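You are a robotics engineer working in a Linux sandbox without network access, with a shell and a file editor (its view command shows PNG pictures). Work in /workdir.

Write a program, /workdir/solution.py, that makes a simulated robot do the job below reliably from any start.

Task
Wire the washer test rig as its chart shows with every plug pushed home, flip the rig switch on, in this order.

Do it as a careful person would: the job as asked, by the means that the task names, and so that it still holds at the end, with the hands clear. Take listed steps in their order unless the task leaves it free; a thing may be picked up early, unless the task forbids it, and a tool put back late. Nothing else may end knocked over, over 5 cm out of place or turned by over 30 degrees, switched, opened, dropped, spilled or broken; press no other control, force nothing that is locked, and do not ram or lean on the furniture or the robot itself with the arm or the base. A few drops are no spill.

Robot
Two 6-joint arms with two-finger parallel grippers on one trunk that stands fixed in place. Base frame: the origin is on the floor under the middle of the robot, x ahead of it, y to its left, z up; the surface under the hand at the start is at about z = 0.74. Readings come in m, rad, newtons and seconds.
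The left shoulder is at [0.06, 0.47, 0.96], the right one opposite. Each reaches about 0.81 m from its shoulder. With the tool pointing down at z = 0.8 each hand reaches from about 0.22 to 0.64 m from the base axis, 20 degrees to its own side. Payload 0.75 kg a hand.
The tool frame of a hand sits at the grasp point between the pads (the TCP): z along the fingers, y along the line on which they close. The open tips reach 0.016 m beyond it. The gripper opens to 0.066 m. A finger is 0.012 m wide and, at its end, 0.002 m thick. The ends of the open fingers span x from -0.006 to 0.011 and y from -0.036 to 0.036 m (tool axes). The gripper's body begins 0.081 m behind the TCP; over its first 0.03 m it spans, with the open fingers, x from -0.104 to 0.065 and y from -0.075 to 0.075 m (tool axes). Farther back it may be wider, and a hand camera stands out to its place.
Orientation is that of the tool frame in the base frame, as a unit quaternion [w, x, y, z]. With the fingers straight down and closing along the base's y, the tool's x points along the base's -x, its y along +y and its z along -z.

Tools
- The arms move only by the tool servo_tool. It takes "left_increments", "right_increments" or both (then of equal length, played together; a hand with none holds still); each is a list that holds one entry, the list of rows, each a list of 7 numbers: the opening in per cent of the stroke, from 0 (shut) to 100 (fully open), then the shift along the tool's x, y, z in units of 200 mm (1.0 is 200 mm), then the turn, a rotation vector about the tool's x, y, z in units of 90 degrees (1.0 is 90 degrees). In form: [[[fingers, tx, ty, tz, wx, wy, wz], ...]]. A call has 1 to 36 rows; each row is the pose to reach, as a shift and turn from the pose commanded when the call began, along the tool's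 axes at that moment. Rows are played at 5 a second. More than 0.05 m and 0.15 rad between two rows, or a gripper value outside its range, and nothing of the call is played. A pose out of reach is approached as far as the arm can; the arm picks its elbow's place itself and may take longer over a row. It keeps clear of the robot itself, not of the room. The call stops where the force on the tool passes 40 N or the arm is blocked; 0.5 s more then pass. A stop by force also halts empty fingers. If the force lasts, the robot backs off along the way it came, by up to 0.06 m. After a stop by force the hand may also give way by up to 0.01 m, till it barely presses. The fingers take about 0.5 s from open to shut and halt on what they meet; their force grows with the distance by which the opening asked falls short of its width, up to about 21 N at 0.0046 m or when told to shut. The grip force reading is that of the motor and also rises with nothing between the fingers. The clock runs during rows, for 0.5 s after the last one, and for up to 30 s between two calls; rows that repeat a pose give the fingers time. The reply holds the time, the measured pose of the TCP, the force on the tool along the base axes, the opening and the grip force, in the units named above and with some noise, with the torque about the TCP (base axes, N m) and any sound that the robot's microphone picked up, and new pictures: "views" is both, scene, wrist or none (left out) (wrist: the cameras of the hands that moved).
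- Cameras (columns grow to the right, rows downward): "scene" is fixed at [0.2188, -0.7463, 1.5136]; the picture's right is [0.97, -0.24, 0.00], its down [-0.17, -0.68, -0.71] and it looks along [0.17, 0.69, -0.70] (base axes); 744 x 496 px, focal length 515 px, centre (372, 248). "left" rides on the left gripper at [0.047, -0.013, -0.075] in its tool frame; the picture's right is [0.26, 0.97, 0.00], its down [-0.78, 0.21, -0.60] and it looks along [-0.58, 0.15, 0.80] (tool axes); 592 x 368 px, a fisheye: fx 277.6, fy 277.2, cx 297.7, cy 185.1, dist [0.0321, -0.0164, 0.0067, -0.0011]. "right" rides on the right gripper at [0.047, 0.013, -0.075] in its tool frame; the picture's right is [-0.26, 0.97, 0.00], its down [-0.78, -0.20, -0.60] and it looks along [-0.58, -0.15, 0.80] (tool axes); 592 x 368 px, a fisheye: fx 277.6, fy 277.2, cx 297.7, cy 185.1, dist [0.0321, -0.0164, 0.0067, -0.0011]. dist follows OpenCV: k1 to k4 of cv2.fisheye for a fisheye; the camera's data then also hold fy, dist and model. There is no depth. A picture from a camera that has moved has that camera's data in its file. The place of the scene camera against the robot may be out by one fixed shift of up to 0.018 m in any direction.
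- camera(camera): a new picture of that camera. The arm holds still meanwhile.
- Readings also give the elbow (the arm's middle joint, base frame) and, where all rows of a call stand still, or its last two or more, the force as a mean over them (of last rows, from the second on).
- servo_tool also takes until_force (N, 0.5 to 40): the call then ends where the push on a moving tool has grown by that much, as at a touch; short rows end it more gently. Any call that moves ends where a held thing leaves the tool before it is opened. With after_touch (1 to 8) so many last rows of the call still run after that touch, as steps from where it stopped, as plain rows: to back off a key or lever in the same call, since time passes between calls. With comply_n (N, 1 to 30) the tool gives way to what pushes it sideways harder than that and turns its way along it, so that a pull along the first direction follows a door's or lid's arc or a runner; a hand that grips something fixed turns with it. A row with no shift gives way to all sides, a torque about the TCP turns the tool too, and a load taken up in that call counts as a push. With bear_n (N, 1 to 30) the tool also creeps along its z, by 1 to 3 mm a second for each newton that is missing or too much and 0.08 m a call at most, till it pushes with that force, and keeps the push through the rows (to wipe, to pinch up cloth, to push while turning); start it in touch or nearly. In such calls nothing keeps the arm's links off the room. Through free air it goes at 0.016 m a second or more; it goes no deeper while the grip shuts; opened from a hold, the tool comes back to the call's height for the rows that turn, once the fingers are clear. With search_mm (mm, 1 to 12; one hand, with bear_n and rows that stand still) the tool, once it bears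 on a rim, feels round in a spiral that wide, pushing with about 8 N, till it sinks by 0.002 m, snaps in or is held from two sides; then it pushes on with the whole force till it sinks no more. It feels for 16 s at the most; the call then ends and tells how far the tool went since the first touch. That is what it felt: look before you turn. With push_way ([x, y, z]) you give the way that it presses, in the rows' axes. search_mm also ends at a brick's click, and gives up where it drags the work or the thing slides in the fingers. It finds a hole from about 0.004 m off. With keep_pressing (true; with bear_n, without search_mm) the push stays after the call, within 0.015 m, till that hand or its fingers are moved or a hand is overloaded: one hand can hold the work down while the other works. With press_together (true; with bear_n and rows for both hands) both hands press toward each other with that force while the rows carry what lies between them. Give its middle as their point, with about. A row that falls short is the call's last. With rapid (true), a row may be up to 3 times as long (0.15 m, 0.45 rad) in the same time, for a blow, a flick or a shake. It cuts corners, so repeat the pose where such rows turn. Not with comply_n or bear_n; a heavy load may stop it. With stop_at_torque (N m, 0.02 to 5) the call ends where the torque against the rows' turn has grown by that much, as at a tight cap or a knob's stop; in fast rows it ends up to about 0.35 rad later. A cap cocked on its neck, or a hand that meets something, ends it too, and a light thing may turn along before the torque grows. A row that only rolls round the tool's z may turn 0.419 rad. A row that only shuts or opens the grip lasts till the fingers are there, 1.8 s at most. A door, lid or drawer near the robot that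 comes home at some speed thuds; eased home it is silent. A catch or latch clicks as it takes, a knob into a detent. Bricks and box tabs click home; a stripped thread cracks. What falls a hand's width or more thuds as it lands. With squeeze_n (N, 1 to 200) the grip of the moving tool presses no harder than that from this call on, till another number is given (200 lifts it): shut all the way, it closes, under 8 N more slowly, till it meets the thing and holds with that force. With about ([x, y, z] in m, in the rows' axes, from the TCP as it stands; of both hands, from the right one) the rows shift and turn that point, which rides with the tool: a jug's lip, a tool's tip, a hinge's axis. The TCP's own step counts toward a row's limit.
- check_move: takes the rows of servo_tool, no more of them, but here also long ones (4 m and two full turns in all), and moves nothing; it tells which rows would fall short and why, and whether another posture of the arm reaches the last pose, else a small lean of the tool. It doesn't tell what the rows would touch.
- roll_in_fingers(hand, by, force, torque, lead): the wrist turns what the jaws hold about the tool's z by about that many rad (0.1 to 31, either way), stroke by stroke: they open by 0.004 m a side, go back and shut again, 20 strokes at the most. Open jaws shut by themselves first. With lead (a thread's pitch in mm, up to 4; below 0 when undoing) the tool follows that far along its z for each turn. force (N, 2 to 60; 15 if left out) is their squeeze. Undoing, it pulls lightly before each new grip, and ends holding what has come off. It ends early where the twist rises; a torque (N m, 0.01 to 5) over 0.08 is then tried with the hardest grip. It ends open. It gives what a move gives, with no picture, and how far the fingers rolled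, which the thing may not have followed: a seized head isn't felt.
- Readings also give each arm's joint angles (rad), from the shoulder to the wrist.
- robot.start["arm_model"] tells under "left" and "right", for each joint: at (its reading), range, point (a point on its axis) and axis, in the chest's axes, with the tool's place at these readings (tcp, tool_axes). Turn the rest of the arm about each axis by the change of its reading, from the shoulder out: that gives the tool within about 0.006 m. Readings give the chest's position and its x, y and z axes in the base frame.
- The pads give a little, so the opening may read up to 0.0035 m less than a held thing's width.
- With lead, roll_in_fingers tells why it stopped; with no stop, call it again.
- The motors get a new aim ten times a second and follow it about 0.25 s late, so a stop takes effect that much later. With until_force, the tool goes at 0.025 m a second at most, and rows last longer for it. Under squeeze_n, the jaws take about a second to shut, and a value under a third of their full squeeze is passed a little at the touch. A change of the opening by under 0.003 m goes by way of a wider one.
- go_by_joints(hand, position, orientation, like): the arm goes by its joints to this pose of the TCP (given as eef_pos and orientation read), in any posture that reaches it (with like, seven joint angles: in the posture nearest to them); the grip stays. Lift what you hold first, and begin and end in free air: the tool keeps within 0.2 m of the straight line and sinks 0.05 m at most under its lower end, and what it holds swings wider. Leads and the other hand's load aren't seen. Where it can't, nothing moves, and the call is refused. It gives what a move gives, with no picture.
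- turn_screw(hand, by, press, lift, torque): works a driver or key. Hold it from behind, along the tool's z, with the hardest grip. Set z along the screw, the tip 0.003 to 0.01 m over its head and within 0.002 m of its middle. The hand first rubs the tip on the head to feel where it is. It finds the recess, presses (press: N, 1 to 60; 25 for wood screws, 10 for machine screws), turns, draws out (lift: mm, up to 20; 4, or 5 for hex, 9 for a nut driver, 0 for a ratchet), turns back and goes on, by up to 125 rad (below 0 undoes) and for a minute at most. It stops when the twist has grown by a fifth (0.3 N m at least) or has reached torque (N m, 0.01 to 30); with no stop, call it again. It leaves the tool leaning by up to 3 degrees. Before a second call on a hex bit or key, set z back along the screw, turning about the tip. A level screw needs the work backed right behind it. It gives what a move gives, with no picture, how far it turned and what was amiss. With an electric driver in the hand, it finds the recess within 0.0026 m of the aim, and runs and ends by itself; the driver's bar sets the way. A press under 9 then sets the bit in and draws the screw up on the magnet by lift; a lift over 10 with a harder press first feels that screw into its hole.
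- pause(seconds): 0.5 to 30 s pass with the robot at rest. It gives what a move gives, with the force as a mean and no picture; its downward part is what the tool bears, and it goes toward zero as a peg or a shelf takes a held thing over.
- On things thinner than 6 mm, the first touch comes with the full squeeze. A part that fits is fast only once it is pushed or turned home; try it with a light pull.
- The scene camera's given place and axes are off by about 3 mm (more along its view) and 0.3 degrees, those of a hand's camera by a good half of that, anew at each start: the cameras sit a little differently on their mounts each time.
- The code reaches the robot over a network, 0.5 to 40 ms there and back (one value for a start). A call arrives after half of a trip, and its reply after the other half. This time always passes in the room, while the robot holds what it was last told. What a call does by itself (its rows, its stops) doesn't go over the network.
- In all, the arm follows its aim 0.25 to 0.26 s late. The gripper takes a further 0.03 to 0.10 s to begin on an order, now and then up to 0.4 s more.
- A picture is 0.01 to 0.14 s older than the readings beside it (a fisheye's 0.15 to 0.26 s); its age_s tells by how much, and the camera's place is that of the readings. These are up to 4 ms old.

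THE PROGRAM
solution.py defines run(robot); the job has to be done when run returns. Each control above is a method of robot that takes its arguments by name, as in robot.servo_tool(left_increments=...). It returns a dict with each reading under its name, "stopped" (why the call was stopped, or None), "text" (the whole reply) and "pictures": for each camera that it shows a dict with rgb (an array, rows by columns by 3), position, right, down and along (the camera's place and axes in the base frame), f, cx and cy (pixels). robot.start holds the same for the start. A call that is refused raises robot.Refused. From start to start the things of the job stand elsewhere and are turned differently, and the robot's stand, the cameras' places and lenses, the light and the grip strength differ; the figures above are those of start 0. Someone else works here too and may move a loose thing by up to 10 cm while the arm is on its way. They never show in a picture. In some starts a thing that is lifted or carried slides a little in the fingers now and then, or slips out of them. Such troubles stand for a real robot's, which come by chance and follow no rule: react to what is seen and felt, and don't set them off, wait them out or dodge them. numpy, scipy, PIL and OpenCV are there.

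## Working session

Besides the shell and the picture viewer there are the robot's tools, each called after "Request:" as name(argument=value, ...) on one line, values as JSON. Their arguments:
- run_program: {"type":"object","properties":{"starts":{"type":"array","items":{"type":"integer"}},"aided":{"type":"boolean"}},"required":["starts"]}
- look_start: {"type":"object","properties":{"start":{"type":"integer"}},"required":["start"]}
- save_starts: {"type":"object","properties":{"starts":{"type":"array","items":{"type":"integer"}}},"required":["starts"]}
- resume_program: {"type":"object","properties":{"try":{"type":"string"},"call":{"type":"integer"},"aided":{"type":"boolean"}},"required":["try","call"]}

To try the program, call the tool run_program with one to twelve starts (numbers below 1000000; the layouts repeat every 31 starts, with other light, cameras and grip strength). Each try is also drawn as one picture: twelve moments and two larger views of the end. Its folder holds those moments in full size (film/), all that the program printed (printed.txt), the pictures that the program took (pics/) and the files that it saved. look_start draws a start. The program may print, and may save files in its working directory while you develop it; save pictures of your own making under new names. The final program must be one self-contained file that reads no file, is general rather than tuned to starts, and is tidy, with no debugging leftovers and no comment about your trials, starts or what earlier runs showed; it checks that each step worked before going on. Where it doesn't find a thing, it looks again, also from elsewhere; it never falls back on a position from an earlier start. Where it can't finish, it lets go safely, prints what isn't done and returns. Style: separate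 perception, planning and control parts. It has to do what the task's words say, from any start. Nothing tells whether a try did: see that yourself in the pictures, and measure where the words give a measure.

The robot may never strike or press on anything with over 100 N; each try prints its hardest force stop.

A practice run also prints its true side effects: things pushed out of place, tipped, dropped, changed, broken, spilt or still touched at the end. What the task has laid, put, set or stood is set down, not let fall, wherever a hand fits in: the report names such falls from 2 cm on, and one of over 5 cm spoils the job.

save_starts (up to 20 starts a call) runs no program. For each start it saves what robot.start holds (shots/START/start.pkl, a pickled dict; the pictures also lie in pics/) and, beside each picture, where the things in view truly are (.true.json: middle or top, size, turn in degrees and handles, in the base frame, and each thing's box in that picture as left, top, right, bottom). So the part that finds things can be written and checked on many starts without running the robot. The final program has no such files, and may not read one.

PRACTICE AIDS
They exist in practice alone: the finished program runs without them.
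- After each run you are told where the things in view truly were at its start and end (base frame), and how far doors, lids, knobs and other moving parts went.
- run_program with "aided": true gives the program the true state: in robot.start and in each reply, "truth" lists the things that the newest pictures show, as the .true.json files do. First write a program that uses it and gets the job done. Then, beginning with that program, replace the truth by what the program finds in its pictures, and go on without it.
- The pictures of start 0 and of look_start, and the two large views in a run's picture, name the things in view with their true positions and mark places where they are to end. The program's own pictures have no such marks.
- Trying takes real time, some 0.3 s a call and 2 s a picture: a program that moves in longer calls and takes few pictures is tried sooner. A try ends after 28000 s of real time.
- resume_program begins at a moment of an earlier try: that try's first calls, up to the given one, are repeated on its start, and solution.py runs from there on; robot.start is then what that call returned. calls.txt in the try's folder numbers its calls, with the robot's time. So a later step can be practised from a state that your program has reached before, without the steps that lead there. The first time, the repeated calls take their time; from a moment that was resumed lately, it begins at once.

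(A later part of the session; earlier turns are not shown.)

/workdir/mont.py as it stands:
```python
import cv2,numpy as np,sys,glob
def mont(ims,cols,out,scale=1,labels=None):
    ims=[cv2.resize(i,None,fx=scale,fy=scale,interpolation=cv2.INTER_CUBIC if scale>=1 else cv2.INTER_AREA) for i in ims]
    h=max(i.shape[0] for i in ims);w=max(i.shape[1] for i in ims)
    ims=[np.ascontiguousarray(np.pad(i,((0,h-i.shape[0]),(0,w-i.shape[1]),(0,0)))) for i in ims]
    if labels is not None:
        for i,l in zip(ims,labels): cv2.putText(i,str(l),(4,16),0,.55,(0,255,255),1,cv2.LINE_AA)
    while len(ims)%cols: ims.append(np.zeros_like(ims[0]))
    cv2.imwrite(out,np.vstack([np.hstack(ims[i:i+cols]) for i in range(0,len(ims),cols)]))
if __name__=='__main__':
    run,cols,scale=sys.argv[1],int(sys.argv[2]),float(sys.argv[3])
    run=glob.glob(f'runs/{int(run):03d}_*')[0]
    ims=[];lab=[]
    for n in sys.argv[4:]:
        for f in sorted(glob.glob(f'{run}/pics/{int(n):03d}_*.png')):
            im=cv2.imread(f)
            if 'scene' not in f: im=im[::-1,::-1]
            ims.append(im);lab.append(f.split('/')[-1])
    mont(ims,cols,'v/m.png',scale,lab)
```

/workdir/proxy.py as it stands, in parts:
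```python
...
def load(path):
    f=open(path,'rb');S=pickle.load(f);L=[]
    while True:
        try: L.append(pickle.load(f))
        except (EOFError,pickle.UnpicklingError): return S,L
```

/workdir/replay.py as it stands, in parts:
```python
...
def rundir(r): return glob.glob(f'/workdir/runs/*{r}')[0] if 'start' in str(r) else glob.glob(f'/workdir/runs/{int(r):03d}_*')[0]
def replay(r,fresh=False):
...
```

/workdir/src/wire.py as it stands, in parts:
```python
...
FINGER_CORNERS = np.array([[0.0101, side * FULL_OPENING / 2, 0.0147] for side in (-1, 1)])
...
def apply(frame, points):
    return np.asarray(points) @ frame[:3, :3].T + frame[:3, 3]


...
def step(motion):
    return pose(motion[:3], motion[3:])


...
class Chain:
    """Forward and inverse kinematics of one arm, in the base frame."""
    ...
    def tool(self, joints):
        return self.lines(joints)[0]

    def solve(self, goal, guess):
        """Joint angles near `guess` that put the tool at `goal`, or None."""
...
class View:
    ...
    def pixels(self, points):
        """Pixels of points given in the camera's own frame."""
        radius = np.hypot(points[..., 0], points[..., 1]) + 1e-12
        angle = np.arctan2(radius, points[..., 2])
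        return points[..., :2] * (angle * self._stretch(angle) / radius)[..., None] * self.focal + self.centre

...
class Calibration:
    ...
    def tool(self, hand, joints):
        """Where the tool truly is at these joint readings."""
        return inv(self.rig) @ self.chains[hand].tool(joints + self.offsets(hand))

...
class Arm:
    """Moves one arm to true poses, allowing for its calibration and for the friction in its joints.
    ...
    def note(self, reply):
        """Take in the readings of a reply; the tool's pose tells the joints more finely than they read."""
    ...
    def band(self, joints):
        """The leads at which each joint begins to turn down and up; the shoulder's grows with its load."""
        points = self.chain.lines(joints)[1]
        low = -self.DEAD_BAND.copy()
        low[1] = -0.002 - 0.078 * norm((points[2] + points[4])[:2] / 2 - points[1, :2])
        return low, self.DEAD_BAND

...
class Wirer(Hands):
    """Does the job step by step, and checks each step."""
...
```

```bash
cd /workdir; cat runs/012_start4/log.txt; cat runs/012_start3/log.txt; ls runs/012_start4/ runs/012_start4/pics
```

```text
   4   13   21 chart 6 2
   7   24   33 mount [-1.9  3.9  7.7] 2.5
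  11   37   54 chart 6 2
  14   47   66 mount [-0.7 -1.6  1.9] 0.214
  16   52   74 chart 6 2
  17   57   80 chart 6 2
  18   62   88 chart 6 5
  19   66   96 chart 6 5
  20   72  103 chart 6 5
  21   76  110 chart 6 5
  23   86  121 chart 6 5
  24   90  129 chart 6 5
   4   12   20 chart 6 6
   7   23   33 mount [-2.2  0.8  1.4] 0.383
  13   41   57 mount [ 1.3  0.4 -1.6] 0.218
  13   41   57 order cost 0.233
  13   41   57 wire RED DOOR LOCK [-151.1  334.8    7.1] 20.3
  15   45   62   seen [-149.8  334.5    6.9] 18.3 fit 0.930 up 0.999 marks 10
  15   45   62   plan left 0.050 25 0 0 [-14. 195.  46.]
  16   48   66   seen [-150.5  335.2    7.8] 19.4 fit 0.943 up 1.000 marks 5
  16   48   66   room [19. 19.]
  17   50   67    near [-0.5  0.8  0.1]
  18   51   67   down [ 1.1 -0.7 -0.1] [-3.8  3.1  3.5]
  19   52   70   shut 19.0
  20   56   78   held 0.820 [ -0.7  -0.1   2.1 -13.4   0.4  22.9] marks 9
  21   58   81    near [-0.3  1.3 -0.1]
  22   59   83    near [ 1.2 -0.2 -0.4]
  23   60   85    feed [ 5.9 -0.5 -0.8] [-10.2   6.3   5.9]
  24   61   87    push [ 7.6 -0.6 -0.6] [-18.4  11.2   6. ] True False
  25   62   88    push [ 8.4 -0.5 -0.6] [-20.   11.8   6.4] True False
  26   64   90    push [12.3 -0.3 -0.5] [-19.7  10.9   3.8] True True
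  29   69   96   seated DOOR LOCK 0.974 [  0.3  -0.5  -0.6  -1.9 -10.5   5.7]
  29   69   96 order cost 0.203
  29   69   96 wire GREEN INLET VALVE [-90.9 382.3   7.5] -7.6
  30   72   99   seen [-91.4 381.5   7. ] -6.4 fit 0.980 up 1.000 marks 6
  30   72   99   plan left 1.9 25 0 12 [-14. 295.  46.]
  31   74  103   seen [-91.4 381.9   7.4] -7.4 fit 0.985 up 1.000 marks 5
  31   74  103   room [19. 19.]
  32   76  103    near [-0.7  0.1  0.8]
  33   77  104   down [ 0.6  0.  -0.2] [-4.7  1.7  3.3]
  34   78  106   shut 19.0
  35   82  114   held 0.665 [ -0.2  -0.1   2.3 -11.1  24.3  12.2] marks 2
  36   84  117    near [ 0.5  0.2 -0.5]
  37   85  119    feed [ 6.1 -0.9 -0.2] [-12.4   6.6   5.2]
  38   86  121    push [ 8.  -0.6 -0.3] [-19.4   7.1   6.3] True False
  39   88  122    push [10.5 -0.5 -0.4] [-14.8   4.7   5.1] True False
  40   89  124    push [12.1 -0.8 -0.2] [-21.3   7.9   4.5] True True
  43   93  129   seated INLET VALVE 0.973 [ 0.5 -0.4 -0.6  9.3 -1.5  2. ]
  43   93  129 order cost 0.383
  43   93  129 wire YELLOW LEVEL SWITCH [-118.3 -324.7    7.8] -11.0
  45   99  134   seen [-118.2 -324.7    8.3] -11.7 fit 0.982 up 1.000 marks 10
  45   99  135   plan right 1.2 25 0 -12 [ -14. -195.   46.]
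  46  102  139   seen [-117.6 -324.6    8.1] -11.0 fit 0.965 up 1.000 marks 4
  46  102  139   room [19. 19.]
  47  104  140    near [ 0.8 -0.4  0.3]
  48  105  141   down [ 0.4  0.9 -0.9] [-4.6 -0.7  4.3]
  49  107  143   shut 19.0
  50  111  151   held 0.805 [ 0.3 -0.2  1.3  6.2 38.7  3.3] marks 6
  51  112  153    near [ 0.4 -0.6  0.3]
  52  114  155    feed [ 6.2 -0.2 -0.2] [-13.3  -6.5   6. ]
  53  115  156    push [ 8.4 -0.  -0.4] [-18.8  -6.5   6.4] True False
  54  116  158    push [11.6 -0.1 -0.1] [-15.9  -5.3   3.7] True True
  57  120  162   seated LEVEL SWITCH 0.917 [-0.1 -0.2 -0.3  7.6 -4.2  3.3]
  57  120  162 order cost 0.353
  57  120  162 wire ORANGE HEAT SENSOR [ -71.9 -388.6    7.9] 9.5
  58  122  165   seen [ -72.  -388.     7.3] 8.7 fit 0.962 up 1.000 marks 4
  58  122  165   plan right 3.2 15 0.004 12 [ -14. -295.   46.]
  59  125  168   seen [ -72.7 -387.9    8.4] 8.8 fit 0.982 up 1.000 marks 3
  59  125  168   room [19. 19.]
  60  126  169    near [ 0.9 -0.7  0.8]
  61  128  170   down [-0.1 -0.7 -1.2] [-5.1 -0.4  3.8]
  62  129  172   shut 19.3
  63  133  181   held 0.779 [ 2.5 -0.2 -0.1 -7.   9.4 13.5] marks 3
  64  134  183    near [-0.9  0.1 -0.7]
  65  136  185    feed [ 6.6  0.1 -1.3] [-14.3  -2.7   5. ]
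  66  137  187    push [ 8.7 -0.2 -1.3] [-16.4  -0.7   7.3] True False
  67  138  188    push [10.3 -0.5 -1.3] [-15.8  -1.3   4.5] True False
  68  139  189    push [12.4 -0.4 -1.2] [-21.5  -1.6   2.4] True True
  71  143  194   seated HEAT SENSOR 0.931 [  0.5  -0.4  -1.3 -12.9 -21.8 -12.6]
  71  143  194 order cost 0.353
  71  143  194 wire PURPLE MOTOR [ -95.2 -434.7    7. ] 3.4
  72  146  198   seen [ -94.7 -434.9    7.1] 2.0 fit 0.956 up 0.999 marks 4
  72  146  198   plan right 4.0 15 0.004 12 [ -14. -395.   46.]
  73  148  200   seen [ -95.4 -434.5    7.4] 3.2 fit 0.970 up 1.000 marks 4
  73  148  201   room [19. 19.]
  74  149  202    near [-0.2 -0.   0.5]
  75  150  202   down [ 0.9  0.9 -0.4] [-4.2  0.4  4.4]
  76  152  204   shut 19.3
  77  155  211   held 0.844 [  0.8  -0.1   1.9  -6.6 -43.8   3.5] marks 1
  78  157  213    near [-0.3  0.3 -0.3]
  79  158  216    feed [ 6.9 -0.  -1.1] [-13.9   0.    5.2]
  80  160  218    push [ 9.   0.1 -1.3] [-20.1   1.8   5. ] True False
  81  161  219    push [11.5  0.2 -1.2] [-17.9   2.6   1.8] True True
  84  164  223   seated MOTOR 0.923 [ -0.5  -0.4  -1.2 -15.3   9.6 -13.1]
  84  164  223 order cost 0.353
  84  164  223 wire PURPLE C [-118.1  -34.2    6.7] 3.3
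  85  168  226   seen [-118.   -35.8    7.1] 2.7 fit 0.968 up 0.999 marks 15
  85  168  227   plan right 0.050 25 0 0 [-14.  22.  46.]
  86  170  229   seen [-118.6  -35.6    7.7] 3.0 fit 0.906 up 1.000 marks 8
  86  170  229   room [19. 19.]
  87  172  231    near [-1.6  1.3 -0.7]
  88  173  232   down [-0.3 -0.4  0.6] [-3.6 -4.9  3. ]
  89  174  234   shut 18.9
  90  178  241   held 0.768 [-0.5 -0.   1.3  6.   9.2 -2.6] marks 4
  91  179  244    near [-1.  -0.2 -0.8]
  92  180  247    feed [ 5.8  0.3 -0.1] [-13.3 -12.6   4.4]
  93  182  249    push [ 7.1  0.3 -0. ] [-17.2 -14.    5.7] True False
  94  183  251    push [ 7.7  0.3 -0.2] [-19.8 -14.9   5.9] True False
  95  184  252    push [10.5  0.1 -0.1] [-17.  -11.    6.5] True False
  96  185  254    push [12.2  0.4  0.1] [-20.1 -13.3   6.1] True True
  99  189  259   seated C 0.926 [ 0.1  0.1  0.1  3.9 13.4 -4.6]
  99  189  259 order cost 0.723
  99  189  259 wire ORANGE E [-116.6  -95.     8.1] 11.6
 100  192  263   seen [-116.1  -94.1    7.8] -0.745 fit 0.980 up 1.000 marks 14
 100  192  263   plan right 0.050 25 0 0 [-14. -66.  46.]
 101  194  266   seen [-116.3  -93.8    8.3] -0.427 fit 0.952 up 1.000 marks 8
 104  198  270   stroke [-121.5  -93.8   19.9] [-127.2 -102.    19.9] [1.5 0.9 0.7] [ 3.1  6.8 -4.3]
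 105  200  272   seen [-116.4  -93.8    8.4] -0.199 fit 0.941 up 1.000 marks 5
 108  204  276   stroke [-121.6  -93.8   20. ] [-127.7 -101.7   20. ] [0.3 0.4 0.4] [ 5.4  5.6 -4.1]
 109  206  278   seen [-116.3  -93.7    8.4] -0.478 fit 0.946 up 1.000 marks 5
 112  210  282   stroke [-121.5  -93.7   20. ] [-127.7 -101.6   20. ] [0.4 0.9 1.1] [ 4.5  5.9 -4.5]
 113  211  284   seen [-116.5  -93.7    8.6] -0.488 fit 0.952 up 1.000 marks 5
 113  211  284   room [19.  4.]
 114  213  286    near [ 1.8 -0.6  1.5]
 115  214  288   down [-0.8 -0.5 -2.2] [-4.2 -4.5  4.2]
 116  215  291   shut 19.2
 117  218  303   held 0.831 [  0.6   0.    0.6  12.7   4.3 -21.1] marks 7
 118  219  306    near [ 0.   1.9 -1.1]
 119  220  310    near [-1.  -1.3 -2. ]
 120  222  313    near [ 1.2 -0.5  0.1]
 121  223  317    feed [5.3 1.1 0.9] [-13.  -10.3   4.1]
 122  224  319    push [7.  0.9 0.7] [-16.9 -11.3   5.3] True False
 123  225  321    push [7.7 1.  0.6] [-17.6  -7.9   7.4] True False
 124  226  323    push [10.1  0.6  0.7] [-16.7  -7.3   4.3] True True
 127  230  327   seated E 0.902 [-0.7  0.1  0.4 13.5 16.8 -2.2]
 127  230  327 order cost 0.483
 127  230  327 wire YELLOW F [ -85.3 -144.2    7.6] -45.3
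 128  233  331   seen [ -66.4 -103.5    8.1] -43.6 fit 0.869 up 1.000 marks 6
 128  233  331   plan right 0.050 25 0 0 [ -14. -110.   46.]
 129  236  335   seen [ -66.8 -103.1    8.7] -43.7 fit 0.931 up 1.000 marks 10
 129  236  335   room [14. 19.]
 130  237  338    near [ 0.3  1.2 -0.1]
 131  238  341   down [-0.1  0.5  0.8] [0.6 1.9 3.9]
 132  240  344   shut 18.8
 133  243  351   held 0.840 [-1.5  0.   0.1  0.  17.  -3.6] marks 4
 134  244  354    near [0.8 1.  0.9]
 135  246  357    near [-1.1 -0.7 -1.4]
 136  247  360    near [0.4 1.  0.5]
 137  248  363    near [1.5 0.7 1.2]
 138  249  366    feed [5.5 0.3 0.8] [-11.8  -7.3   5.3]
 139  250  368    push [7.2 0.2 0.6] [-17.7  -8.9   6.6] True False
 140  252  371    push [9.3 0.2 0.7] [-15.2  -6.3   5.3] True False
 141  253  374    push [11.8  0.2  0.8] [-13.6  -3.5   4.5] True True
 144  257  379   seated F 0.898 [ 0.1  0.1  0.3 10.2  1.7 -0.6]
 144  257  379 order cost 0.486
 144  257  379 wire GREEN D [-127.7   95.2    6.5] -5.0
 145  259  383   seen [-128.    93.6    7.2] -6.0 fit 0.851 up 1.000 marks 17
 145  259  383   plan right 0.286 25 0 0 [-14. -22.  46.]
 146  262  386   seen [-128.4   93.6    7.6] -6.3 fit 0.913 up 1.000 marks 9
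 149  266  391   stroke [-133.6   94.1   19.3] [-136.1  103.8   19.3] [ 0.2 -0.7 -0.7] [ -5.2 -14.1   1.7]
 150  268  394   seen [-128.9   93.7    8.3] -6.3 fit 0.887 up 1.000 marks 5
 153  272  399   stroke [-134.1   94.3   20. ] [-137.6  103.6   20. ] [-0.6 -0.4  0.5] [ -4.7 -12.    2.4]
 154  273  402   seen [-128.8   93.9    8.2] -6.2 fit 0.882 up 1.000 marks 5
 157  278  408   stroke [-133.9   94.4   19.8] [-137.5  103.8   19.8] [ 0.2 -3.6 -2.4] [ -5.5 -13.5   2.5]
 158  279  411   seen [-130.    93.1    8.8] -0.713 fit 0.910 up 0.999 marks 6
 158  279  411   room [ 1. 19.]
 159  280  413    near [-0.2 -4.1 -0.6]
 160  282  415   down [ 0.  -1.  -0.9] [-5.2 -9.5  3.4]
 161  283  418   shut 18.9
 162  287  431   held 0.792 [ 0.3 -0.1 -0.3  0.6 11.9 -2.6] marks 5
 163  288  435    near [-0.1  0.1 -0.3]
 164  290  440    feed [ 5.9  0.  -0.1] [-10.1  -8.1   5.5]
 165  291  443    push [ 7.6  0.  -0.4] [-13.7  -7.5   6.3] True False
 166  292  445    push [ 7.8 -0.1 -0.4] [-16.7  -9.9   6.4] True False
 167  293  449    push [11.  -0.1  0.1] [-16.7  -8.2   5.5] True True
 170  297  455   seated D 0.928 [ -1.3   0.1   0.2   7.8   9.1 -10.5]
 170  297  456 order cost 0.240
 170  297  456 wire BLUE A [-87.   53.1   8. ] 1.0
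 172  305  465   seen [-86.3  53.2   7. ] 1.5 fit 0.969 up 1.000 marks 8
 172  305  465   plan left 0.050 25 0 0 [-14. 110.  46.]
 173  308  469   seen [-86.8  53.4   8. ] 1.6 fit 0.965 up 1.000 marks 7
 176  312  474   stroke [-92.   53.2  19.6] [-97.5  61.6  19.6] [-0.8 -1.7  0.9] [  6.1 -12.3  -4.5]
 177  313  478   seen [-87.1  53.4   8.2] 1.7 fit 0.919 up 1.000 marks 8
 180  317  484   stroke [-92.3  53.3  19.8] [-97.7  61.7  19.8] [ 0.5 -2.1  0.1] [  5.6 -10.9  -4.1]
 181  318  487   seen [-87.5  53.2   8.7] 1.9 fit 0.962 up 1.000 marks 7
 184  323  494   stroke [-92.7  53.   20.3] [-98.3  61.4  20.3] [-0.4 -0.3  1.1] [  6.6 -12.5  -4.6]
 185  324  497   seen [-87.6  53.2   8.6] 1.6 fit 0.963 up 1.000 marks 8
 185  324  497   room [ 9. 19.]
 186  326  498    near [ 0.1 -0.7  0.7]
 187  327  500   down [-0.2 -0.4  0.6] [-4.4  7.   3.2]
 188  328  502   shut 19.3
 189  331  509   held 0.754 [ -0.6  -0.2   1.4 -14.6  -4.2  10.5] marks 5
 190  333  512    near [-0.4 -0.1 -0.6]
 191  334  515    feed [ 5.3 -0.9  0.2] [-14.7  13.3   5.2]
 192  335  517    push [ 7.1 -1.   0.2] [-16.5  10.9   7.3] True False
 193  336  519    push [ 7.4 -0.9  0.2] [-18.6  11.6   6.7] True False
 194  338  521    push [10.7 -0.9 -0.1] [-17.5  12.2   5. ] True True
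 197  341  525   seated A 0.966 [ -0.8  -0.7   0.1 -23.4   8.   10.6]
 197  341  525 order cost 1.0
 197  341  525 wire RED B [-65.6  99.5   8.1] 41.8
 198  343  527   seen [-65.1  99.4   7.4] 41.1 fit 0.913 up 1.000 marks 5
 198  343  527   plan left 0.452 25 0 0 [-14.  66.  46.]
 199  346  530   seen [-65.2  99.9   7.8] 41.5 fit 0.942 up 1.000 marks 9
 202  350  535   stroke [-69.   96.4  19.4] [-71.8 106.   19.4] [-1.1 -0.6  1.3] [  8.  -13.6  -4.4]
 203  352  541   seen [-65.   98.9   8.3] 40.7 fit 0.891 up 1.000 marks 8
 203  352  541   room [19. 19.]
 204  353  543    near [-1.5  0.3 -0.9]
 205  354  546   down [ 0.  -1.2 -0.4] [-1.4  2.1  3.1]
 206  356  550   shut 18.9
 207  360  565   held 0.846 [-0.1 -0.   0.1 -5.2  9.2  2.4] marks 6
 208  361  567    near [-0.2  0.9 -1.2]
 209  362  569    near [-0.4  0.4 -2.9]
 210  364  572    near [-1.3  0.2 -2. ]
 211  365  574    near [ 0.1 -1.2  4.3]
 212  366  576    feed [-0.8 -7.2  0.1] [-16.2  13.3   3.6]
 213  368  578    feed [-1.  -8.5 -1.7] [-17.7  13.8   4. ]
 214  369  582   held 0.825 [ 0.  -0.1 -0.  -0.7 -2.4 -2. ] marks 6
 215  370  584    near [-0.   0.5 -0.9]
 216  372  588    feed [ 5.6 -0.7 -0.2] [-13.9  15.    3.6]
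 217  373  589    push [ 6.9 -0.6 -0.2] [-14.3  11.3   5.5] True False
 218  374  591    push [ 7.9 -0.7 -0.6] [-20.2  19.5   4.6] True False
 219  375  593    push [ 9.5 -0.5 -0.4] [-15.1   8.9   3.1] True False
 220  376  595    push [12.1 -0.5 -0.5] [-22.2  17.8   3.9] True True
 223  381  601   seated B 0.928 [ 0.7 -0.5 -0.3 10.8 11.1  7.1]
 223  381  601 order cost 0.000
 223  381  601 wire BLUE DRAIN PUMP [-98.1 457.2   7.1] 3.9
 224  385  606   seen [-97.9 452.9   7.6] 1.2 fit 0.966 up 1.000 marks 6
 224  385  606   plan left 2.8 15 0.004 12 [-14. 395.  46.]
 225  387  609   seen [-96.9 453.1   8.1] 1.3 fit 0.983 up 1.000 marks 0
 225  387  609   room [19. 19.]
 226  388  610    near [ 0.1 -0.7  0.1]
 227  389  610   down [ 0.9  0.1 -0.1] [-5.4  0.4  4.8]
 228  391  612   shut 19.0
 229  394  619   held 0.749 [  0.9  -0.1   1.8  11.6  23.  -18.3] marks 4
 230  395  622    near [1.6 1.1 0.9]
 231  396  624    near [-2.   0.3 -0.9]
 232  398  626    feed [ 6.6 -0.4 -0.5] [-15.    3.9   4.8]
 233  399  628    push [ 9.9 -0.8 -0.7] [-17.9   4.1   4.5] True False
 234  400  630    push [12.2 -0.8 -0.7] [-19.4   4.4   3.7] True True
 237  404  634   seated DRAIN PUMP 0.939 [  0.1  -0.8  -0.7 -10.9   3.9  19.7]
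 238  406  636   inspect DRAIN PUMP 0.979 [ -0.3  -0.7  -0.3 -17.2   5.9  17.7]
 238  406  636   inspect INLET VALVE 0.816 [ 0.1 -0.5 -0.1 -0.8  4.4 -9.4]
 239  408  639   inspect DOOR LOCK 0.990 [ 0.3 -0.3 -0.5  3.4 -3.7  1.7]
 239  408  639   inspect A 0.849 [ -1.2   0.8   0.6  -2.8   7.6 -56.1]
 240  411  642   inspect B 0.971 [ 0.4 -0.6 -0.  -0.1 17.2 12.5]
 240  411  642   inspect C 0.973 [ -0.3  -0.1   0.3 -20.9  14.6  -3.6]
 240  411  642   inspect D 0.833 [-1.6  0.1  0.3  7.  10.1 -4.4]
 242  419  648   inspect E 0.953 [ -1.5  -0.7  -0.3 -17.7 -27.6  20.2]
 242  419  648   inspect F 0.971 [ 0.   0.   0.3  3.3 -4.7 -7.1]
 243  421  651   inspect LEVEL SWITCH 0.864 [ 0.  -0.4 -0.6 -2.2 -5.5 17.6]
 243  421  651   inspect HEAT SENSOR 0.975 [  0.   -0.3  -0.6  -1.9 -19.3   4.1]
 244  424  653   inspect MOTOR 0.911 [ -0.7  -0.3  -0.5 -20.5   4.5  -8.7]
 245  426  656    switch 0.043227665 347
 247  429  658    near [-0.2  0.5  0. ]
 248  431  659    flip [ 22.2 -58.5  96.2] [-10.8  -7.4   1.2]
 249  432  660 TEXT heard: click
 249  432  660    flip [ 29.3 -60.   96.9] [-7.9 -7.   0.1]
 251  435  663    switch 1.0 324
runs/012_start4/:
calls.txt
film
film.png
log.pkl
log.txt
pics
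printed.txt
solution.py

runs/012_start4/pics:
000_left.json
000_left.png
000_right.json
000_right.png
000_scene.json
000_scene.png
002_left.json
002_left.png
004_left.json
004_left.png
006_left.json
006_left.png
007_left.json
007_left.png
009_left.json
009_left.png
010_left.json
010_left.png
013_right.json
013_right.png
014_right.json
014_right.png
016_right.json
016_right.png
017_right.json
017_right.png
019_right.json
019_right.png
020_right.json
020_right.png
023_left.json
023_left.png
024_left.json
024_left.png
026_left.json
026_left.png
027_left.json
027_left.png
029_left.json
029_left.png
031_left.json
031_left.png
034_right.json
034_right.png
035_right.json
035_right.png
```

View /workdir/runs/012_start3/film.png

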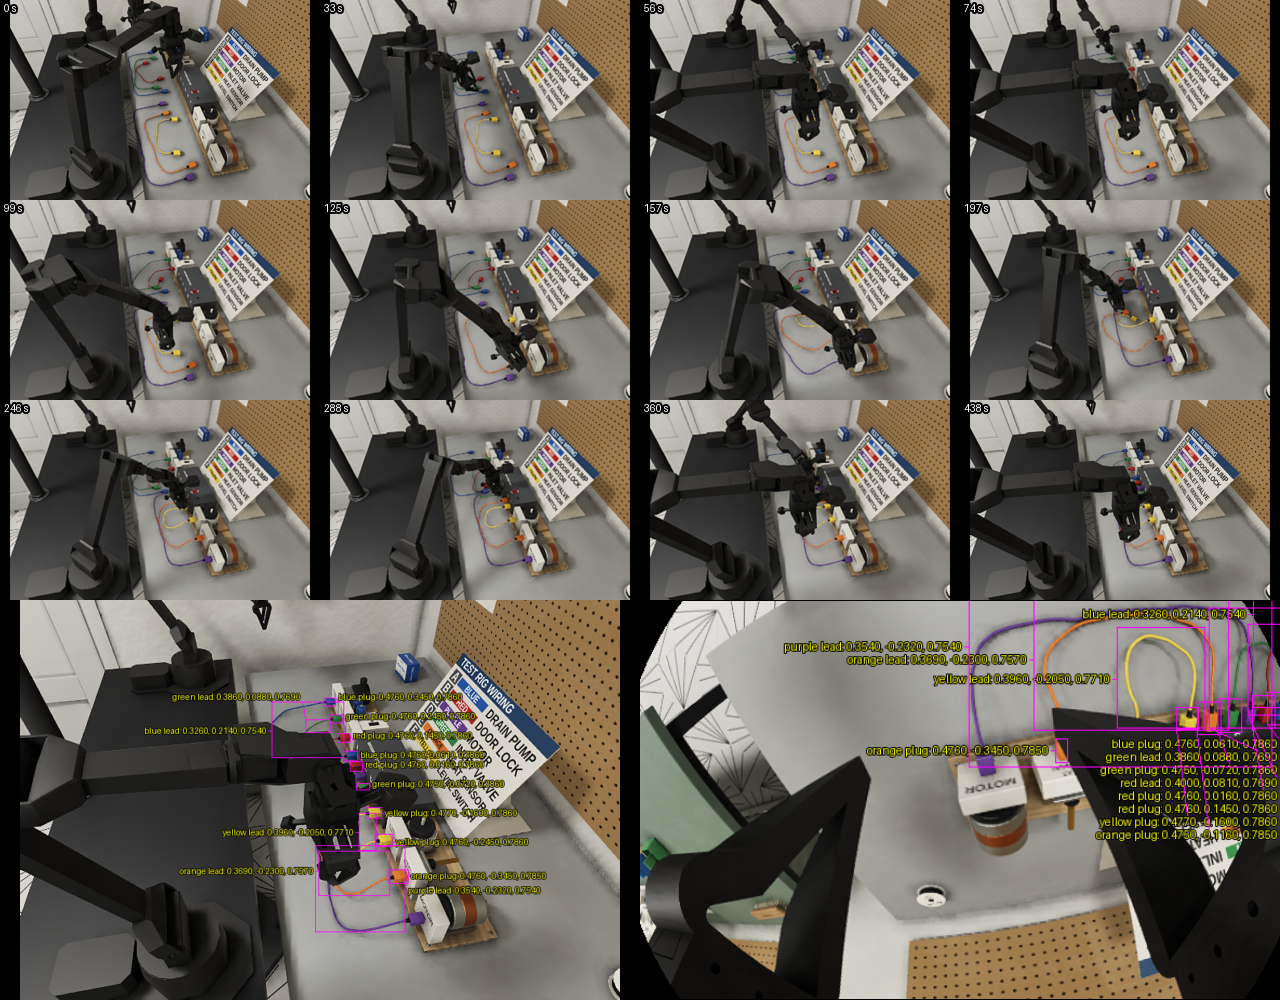

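View /workdir/runs/012_start3/crops.jpg

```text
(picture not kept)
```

```bash
cd /workdir; cat vw.py replay.py proxy.py; python3 vw.py 012_start4 3 1 4 11 16 17 18 19
```

```text
import sys,glob,pickle,numpy as np
from mont import mont
from proxy import load
run=glob.glob(f'runs/*{sys.argv[1]}')[0] if 'start' in sys.argv[1] else glob.glob(f'runs/{int(sys.argv[1]):03d}_*')[0]
S,L=load(run+'/log.pkl');ims=[];lab=[]
for n in sys.argv[4:]:
    for h,p in L[int(n)-1][2]['pictures'].items():
        im=np.clip(255*(p['rgb'][...,::-1]/255.)**.75,0,255).astype(np.uint8)
        ims.append(im if h=='scene' else im[::-1,::-1]);lab.append(f'{n} {h}')
mont(ims,int(sys.argv[2]),'v/m.png',float(sys.argv[3]),lab)
import sys,glob,pickle,os;sys.path.insert(0,'/workdir/src')
import wire
from wire import *
from proxy import load
np.set_printoptions(suppress=True,linewidth=220,precision=1)
def rundir(r): return glob.glob(f'/workdir/runs/*{r}')[0] if 'start' in str(r) else glob.glob(f'/workdir/runs/{int(r):03d}_*')[0]
def replay(r,fresh=False):
    d=rundir(r);f=d+'/views.pkl'
    if os.path.exists(f) and not fresh: return pickle.load(open(f,'rb'))
    S,L=load(d+'/log.pkl')
    class R: start=S
    W=Wirer(R);V={}
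    for i,(name,kw,o) in enumerate(L):
        for a in W.arms:
            if a.hand+'_increments' in kw:
                a.note(o)
                if a.hand in o['pictures']:
                    v=W.eyes.place(a.hand,a.joints,o['pictures'][a.hand])
                    if v: v.hand,v.tool,v.opening,v.joints,v.rig=a.hand,a.tool,a.opening,a.joints,W.calibration.rig;V[i+1]=v
    pickle.dump(V,open(f,'wb'));return V
import pickle,sys,time,traceback
class Proxy:
    """logs every call and reply to log.pkl (a stream of pickles)"""
    def __init__(s,robot):
        s._r=robot;s.start=robot.start;s.Refused=robot.Refused;s._f=open('log.pkl','wb');pickle.dump(robot.start,s._f);s.n=0
    def __getattr__(s,name):
        def call(**kw):
            try: o=getattr(s._r,name)(**kw)
            except s._r.Refused as e: pickle.dump((name,kw,str(e)),s._f);s._f.flush();raise
            pickle.dump((name,kw,o),s._f);s._f.flush();s.n+=1;return o
        return call
def load(path):
    f=open(path,'rb');S=pickle.load(f);L=[]
    while True:
        try: L.append(pickle.load(f))
        except (EOFError,pickle.UnpicklingError): return S,L
```

View /workdir/v/m.png

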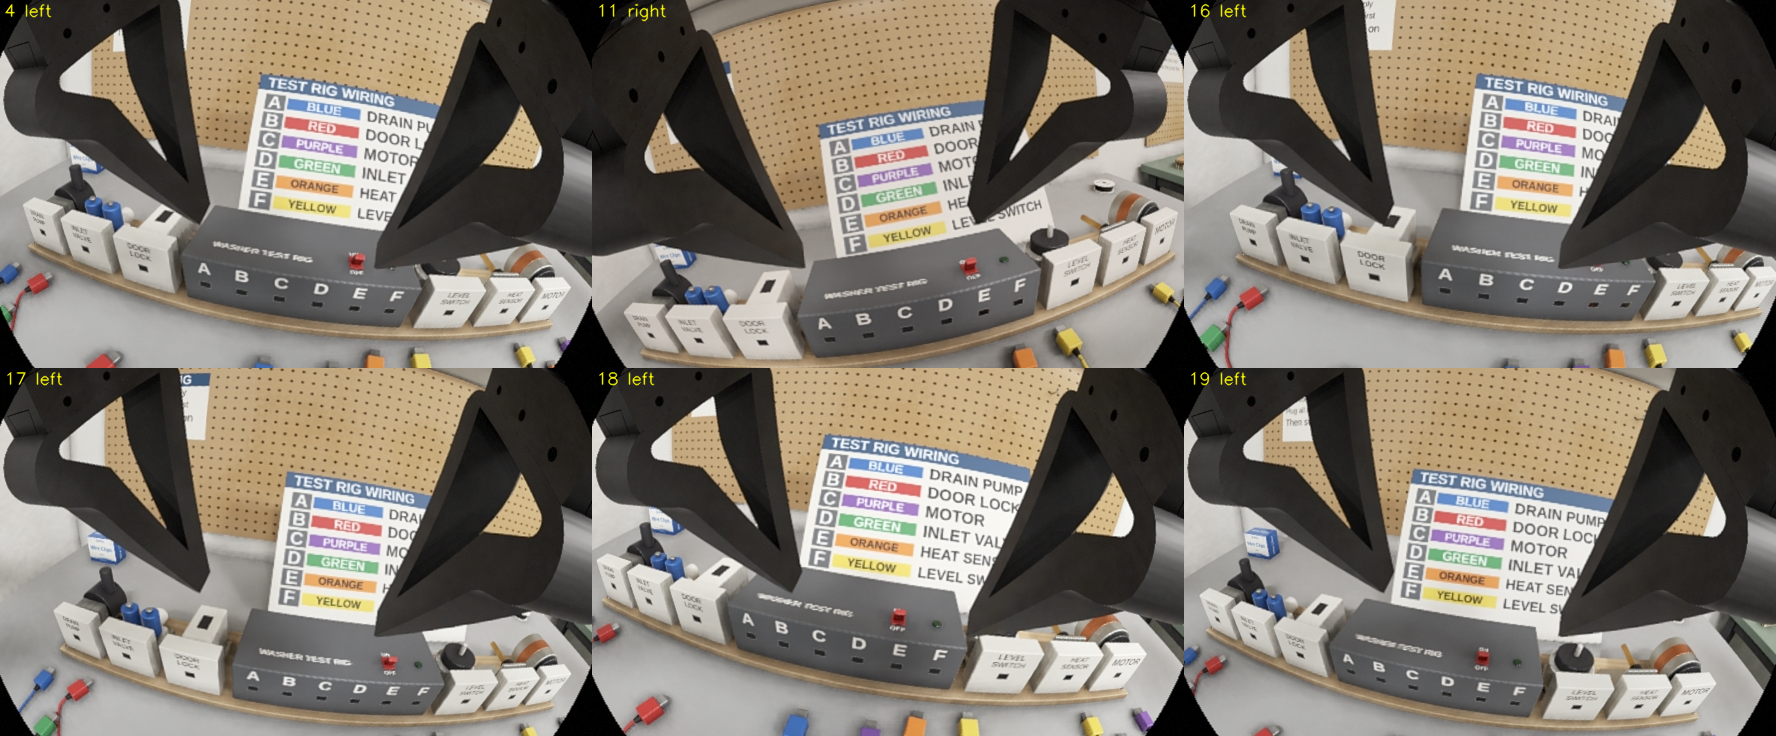

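```bash
cd /workdir; cat src/p1_font.py | head -70
```

```text
# ======================================================================================
# Perception: lettering
# ======================================================================================
# Bold sans capitals as pen strokes, 100 units high: (advance, stroke, ...).  A stroke lists
# points (x, y) and arcs (cx, cy, rx, ry, from degrees, to degrees).
STEM = [(20.2, -5), (20.2, 105)]
GLYPHS = {
    " ": (40.4,),
    "A": (105, [(11.2, -8), (53.5, 108)], [(93.6, -8), (51.3, 108)], [(28, 33.4), (77, 33.4)]),
    "B": (105, STEM, [(20, 91.9), (58, 72, 23.1, 19.9, 90, -90), (20, 52)],
          [(20, 52), (62, 30, 25.9, 21.9, 90, -90), (20, 8.1)]),
    "C": (105, [(55.6, 50, 39.1, 43.3, 30, 326)]),
    "D": (105, STEM, [(20, 91.9), (49, 50, 39.4, 41.9, 90, -90), (20, 8.1)]),
    "E": (97, STEM, [(20, 91.9), (88.4, 91.9)], [(20, 50.6), (84, 50.6)], [(20, 8.1), (91.3, 8.1)]),
    "F": (88.8, STEM, [(20, 91.9), (83.5, 91.9)], [(20, 44.8), (81.8, 44.8)]),
    "G": (113, [(56.5, 50, 40, 43.3, 30, 322)], [(93.8, 15), (93.8, 53)], [(60, 45), (103, 45)]),
    "H": (105, STEM, [(84.7, -5), (84.7, 105)], [(20, 51.5), (85, 51.5)]),
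    "I": (40.4, STEM),
    "K": (105, STEM, [(24, 40), (93, 108)], [(47, 58), (97, -8)]),
    "L": (88.8, STEM, [(20, 8.1), (84.3, 8.1)]),
    "M": (121, [(19, -5), (19, 105)], [(102, -5), (102, 105)], [(25, 108), (63, -5)], [(96, 108), (58, -5)]),
    "N": (105, [(19, -5), (19, 105)], [(86, -5), (86, 105)], [(20, 106), (85, -6)]),
    "O": (113, [(56.5, 50, 40, 43.3, 0, 370)]),
    "P": (97, STEM, [(20, 91.9), (55, 67.6, 26.5, 24.3, 90, -90), (20, 43.3)]),
    "R": (105, STEM, [(20, 91.9), (60, 69, 25.5, 22.9, 90, -90), (20, 46.1)], [(61, 46), (95, -8)]),
    "S": (97, [(48.5, 73, 30, 20.5, 10, 250), (48.5, 28, 32.5, 21.5, 70, -175)]),
    "T": (88.8, [(44.4, -5), (44.4, 95)], [(1.6, 91.9), (87.2, 91.9)]),
    "U": (105, [(19.2, 105), (52.4, 38, 33.2, 31.3, 180, 360), (85.6, 105)]),
    "V": (97, [(9, 108), (51, -8)], [(88, 108), (46, -8)]),
    "W": (137, [(9, 108), (39, -8)], [(71, 108), (37, -8)], [(66, 108), (100, -8)], [(128, 108), (98, -8)]),
    "Y": (97, [(8, 108), (50, 42)], [(89, 108), (47, 42)], [(48.5, 48), (48.5, -5)]),
}
KERNING = {"AT": -10.8, "VA": -10.8, "LV": -10.8}
PEN = (21.0, 16.2)


def lettering(text, height):
    """Ink (0..1) of a line of capitals `height` pixels high, as wide as its advance."""
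    tall = 2 * PEN[0] / PEN[1]
    steps = [GLYPHS[c][0] + KERNING.get(text[i:i + 2], 0) for i, c in enumerate(text)]
    sheet = Image.new("L", (round(2 * sum(steps)), round(100 * tall)))
    pen = ImageDraw.Draw(sheet)
    for letter, left in zip(text, np.cumsum([0] + steps)):
        for stroke in GLYPHS[letter][1:]:
            path = []
            for item in stroke:
                if len(item) == 2:
                    path.append(item)
                else:
                    turn = np.radians(np.linspace(item[4], item[5], 30))
                    path += zip(item[0] + item[2] * np.cos(turn), item[1] + item[3] * np.sin(turn))
            pen.line([(2 * (left + x), tall * (100 - y)) for x, y in path], 255, round(2 * PEN[0]), "curve")
    size = (round(sum(steps) * height / 100), round(height))
    return cv2.resize(np.asarray(sheet, np.float32) / 255, size, interpolation=cv2.INTER_AREA)
```

```bash
cd /workdir; cat an14.py; cat > an23.py <<'E'
from replay import *
run=sys.argv[1];a,b=int(sys.argv[2]),int(sys.argv[3])
S,L=load(rundir(run)+'/log.pkl')
class R: start=S
W=Wirer(R)
cmd={}
for arm in W.arms: cmd[arm.hand]=arm.chain.tool(arm.joints)
np.set_printoptions(precision=1)
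for i,(name,kw,o) in enumerate(L):
    for arm in W.arms:
        k=arm.hand+'_increments'
        if k in kw:
            rows=np.array(kw[k][0]);j0=arm.joints.copy();c0=cmd[arm.hand]
            cs=[c0@step(r[1:]*Arm.ROW_UNITS) for r in rows]
            cmd[arm.hand]=cs[-1]
            arm.note(o)
            if a<=i+1<=b:
                q=arm.chain.solve(cs[-1],arm.joints)
                print(i+1,arm.hand,len(rows),'moved',(arm.joints-j0)*1e3,'lead',(q-arm.joints)*1e3,'band1',arm.band(arm.joints)[0][1]*1e3)
                if len(sys.argv)>4:
                    for c in cs: print('      ',(arm.chain.solve(c,arm.joints)-j0)*1e3)
E
python3 an23.py 012_start3 206 217 1 | cut -c1-170
```

```text
import sys;sys.path.insert(0,'src')
from wire import *
from proxy import load
np.set_printoptions(suppress=True,linewidth=220,precision=1)
S,L=load(sys.argv[1]+'/log.pkl');h=sys.argv[2];a0,a1=int(sys.argv[3]),int(sys.argv[4])
class R: start=S
cal=Calibration({h:Chain(S,h) for h in ('left','right')});A=Arm(R,h,cal);ch=A.chain
cmd=ch.tool(A.joints);D=[]
for i,(name,kw,o) in enumerate(L):
    if h+'_increments' not in kw: continue
    rows=kw[h+'_increments'][0];r=np.array(rows[-1][1:])*([.2]*3+[np.pi/2]*3);q0=A.joints
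    cmd=cmd@step(r);A.note(o)
    if o['stopped']: cmd=ch.tool(A.joints);continue
    aim=ch.solve(cmd,A.joints)
    if a0<=i+1<=a1: print(i+1,len(rows),'lead',(aim-A.joints)*1000,'moved',(A.joints-q0)*1000,'low2 %.0f'%(A.band(A.joints)[0][1]*1000))
206 left 3 moved [ 0.3 -0.4  1.7 -2.2 -1.2 -0.1] lead [-2.7  9.8  8.6 -7.4 -5.4  4.8] band1 -35.22003431381881
       [-2.5  9.4 10.4 -9.6 -6.6  4.7]
       [-2.5  9.4 10.4 -9.6 -6.6  4.7]
       [-2.5  9.4 10.4 -9.6 -6.6  4.7]
207 left 18 moved [ -32.9 -139.9  147.3    9.1 -313.  -684.1] lead [ -4.4  12.7 -10.2   3.4   4.1  -4. ] band1 -33.85589858226808
       [ -2.5 -64.5  10.7   2.7  19.2 -16.4]
       [  21.  -107.5   58.3    4.6   22.7    7.6]
       [  39.4 -150.3  105.8    6.4   26.4   25.6]
       [  57.9 -193.2  153.2    8.3   30.    43.5]
       [  59.2 -206.5  179.9   -2.   -22.7  -34.3]
       [  60.4 -219.8  206.6   -7.3  -69.9 -106.1]
       [  61.7 -233.1  233.3  -12.5 -117.2 -178. ]
       [  63.  -246.4  260.   -17.8 -164.6 -249.8]
       [  64.2 -259.8  286.7  -23.1 -211.8 -321.6]
       [  65.5 -273.1  313.4  -28.4 -259.2 -393.5]
       [  66.8 -286.4  340.2  -33.7 -306.5 -465.3]
       [  68.  -299.8  366.9  -39.1 -353.8 -537.1]
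       [  33.6 -218.4  293.   -21.1 -338.4 -580.4]
       [   4.3 -181.1  231.7   -8.1 -328.8 -623.5]
       [ -25.  -143.8  170.3    4.9 -319.1 -666.7]
       [ -37.3 -127.1  137.1   12.5 -308.9 -688. ]
       [ -37.3 -127.1  137.1   12.5 -308.9 -688. ]
       [ -37.3 -127.1  137.1   12.5 -308.9 -688. ]
208 left 3 moved [-11.4  24.8 -45.9   0.3  25.5 -11.6] lead [-3.2 10.2 -7.2 -6.2 -1.2 -3. ] band1 -34.21998164630956
       [ -9.5  23.8 -31.6  -3.7  14.2  -9.3]
       [-14.5  35.  -53.1  -5.9  24.4 -14.6]
       [-14.5  35.  -53.1  -5.9  24.4 -14.6]
209 left 3 moved [  0.6   0.2   7.2  -3.8 -11.2   2.8] lead [ -2.6   7.3 -11.1  -2.2   4.7  -4.7] band1 -34.188452795580446
       [ 13.7 -54.1  39.5 -17.9 -21.8  23.3]
       [-1.9  7.5 -3.9 -6.  -6.5 -1.9]
       [-1.9  7.5 -3.9 -6.  -6.5 -1.9]
210 left 3 moved [ 0.9 -1.4 -1.7  3.6  5.6 -7.7] lead [ -2.9   5.9 -13.3  -6.7   4.9   1.2] band1 -34.18808692512086
       [ 13.8 -56.8  27.8 -15.   -4.5  18.5]
       [ -2.    4.5 -15.1  -3.2  10.5  -6.5]
       [ -2.    4.5 -15.1  -3.2  10.5  -6.5]
211 left 3 moved [  2.6  -3.2 -12.5  -7.   13.2  12.3] lead [-5.9  7.7 -3.  -4.2 -8.  -5.2] band1 -34.224696101054406
       [ 12.6 -56.9  27.8 -23.4  -9.9  32.5]
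       [ -3.3   4.5 -15.5 -11.2   5.2   7.1]
       [ -3.3   4.5 -15.5 -11.2   5.2   7.1]
212 left 5 moved [ -5.4  30.  -50.7  27.7  13.4 -47.2] lead [-22.7  10.2  -3.7 -15.9 -14.1  -0.2] band1 -34.621172864140945
       [-11.4  15.8 -15.8  -0.2  -6.2 -15.8]
       [-17.   24.  -28.7   3.8  -4.4 -26.3]
       [-22.5  32.1 -41.5   7.8  -2.6 -36.9]
       [-28.1  40.2 -54.4  11.7  -0.7 -47.5]
       [-28.1  40.2 -54.4  11.7  -0.7 -47.5]
213 left 3 moved [  0.3   8.4 -11.9   5.4   5.2  -4.1] lead [-25.9   6.9  -2.1 -19.3 -15.8  -1.6] band1 -34.71796505770209
       [-24.1  12.7  -8.8 -14.9 -12.4  -3. ]
       [-25.6  15.3 -13.9 -13.9 -10.6  -5.8]
       [-25.6  15.3 -13.9 -13.9 -10.6  -5.8]
214 left 5 moved [ 11.5 -56.2 108.9 -38.3 -49.7  64.3] lead [-3.3 10.  -4.4 -4.5 -0.6 -2.7] band1 -33.90326615736094
       [ 12.5 -74.5  80.7 -32.1 -40.1  45.1]
       [  25.6 -109.1  151.1  -55.6  -66.2   89.6]
       [  8.2 -46.2 104.6 -42.8 -50.3  61.6]
       [  8.2 -46.2 104.6 -42.8 -50.3  61.6]
       [  8.2 -46.2 104.6 -42.8 -50.3  61.6]
215 left 2 moved [-10.7  16.6 -27.5   8.3   9.3 -19.1] lead [ -2.2  14.9 -18.6  -1.4  14.   -5.4] band1 -34.13295228296863
       [-12.8  31.5 -46.1   6.9  23.3 -24.5]
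       [-12.8  31.5 -46.1   6.9  23.3 -24.5]
216 left 5 moved [-11.5  39.7 -84.7  15.8  53.6 -32.1] lead [ -8.8  11.3 -10.2  -1.9  -4.5 -11. ] band1 -34.732493189851105
       [ -6.7  23.9 -37.6   2.4  22.7 -14.8]
       [-11.2  33.  -56.7   6.3  31.5 -24.2]
       [-15.8  42.  -75.8  10.1  40.2 -33.7]
       [-20.3  51.  -94.9  14.   49.  -43.1]
       [-20.3  51.  -94.9  14.   49.  -43.1]
217 left 3 moved [ -4.1   3.3  -9.1   9.9   4.9 -13.8] lead [-16.9  14.1 -20.3 -11.4  -5.4  -5.5] band1 -34.7881128848474
       [-14.9  14.4 -19.8  -1.7  -2.5 -15.1]
       [-21.1  17.5 -29.4  -1.5  -0.5 -19.3]
       [-21.1  17.5 -29.4  -1.5  -0.5 -19.3]
```

```bash
cd /workdir; cat > an24.py <<'E'
from replay import *
V=replay('012_start4')
vs=[V[k] for k in (3,5,6,7) if k in V]
print(sorted(V))
g=np.max([v.grey for v in vs],0)
ims=[v.grey for v in vs]+[g]
out=np.vstack([cv2.resize(i[70:180,170:430],None,fx=3,fy=3,interpolation=cv2.INTER_CUBIC) for i in ims[-2:]])
v=vs[-1];S,L=load(rundir('012_start4')+'/log.pkl');ch=Chain(S,'left')
mount=inv(v.read)@ch.tool(v.joints)
px=v.pixels(apply(mount,FINGER_CORNERS));print(px)
out=cv2.cvtColor(np.clip(out,0,255).astype(np.uint8),cv2.COLOR_GRAY2BGR)
for p in px: cv2.circle(out,(int((p[0]-170)*3),int((p[1]-70)*3)+330),2,(0,0,255),-1);cv2.rectangle(out,(int((p[0]-170-16)*3),int((p[1]-70-16)*3)+330),(int((p[0]-170+16)*3),int((p[1]-70+16)*3)+330),(0,255,0))
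cv2.imwrite('v/m.png',out)
E
python3 an24.py
```

```text
[2, 3, 4, 5, 6, 7, 9, 10, 11, 12, 13, 14, 16, 17, 18, 19, 20, 21, 23, 24]
[[216.1 100.2]
 [391.4 143. ]]
```

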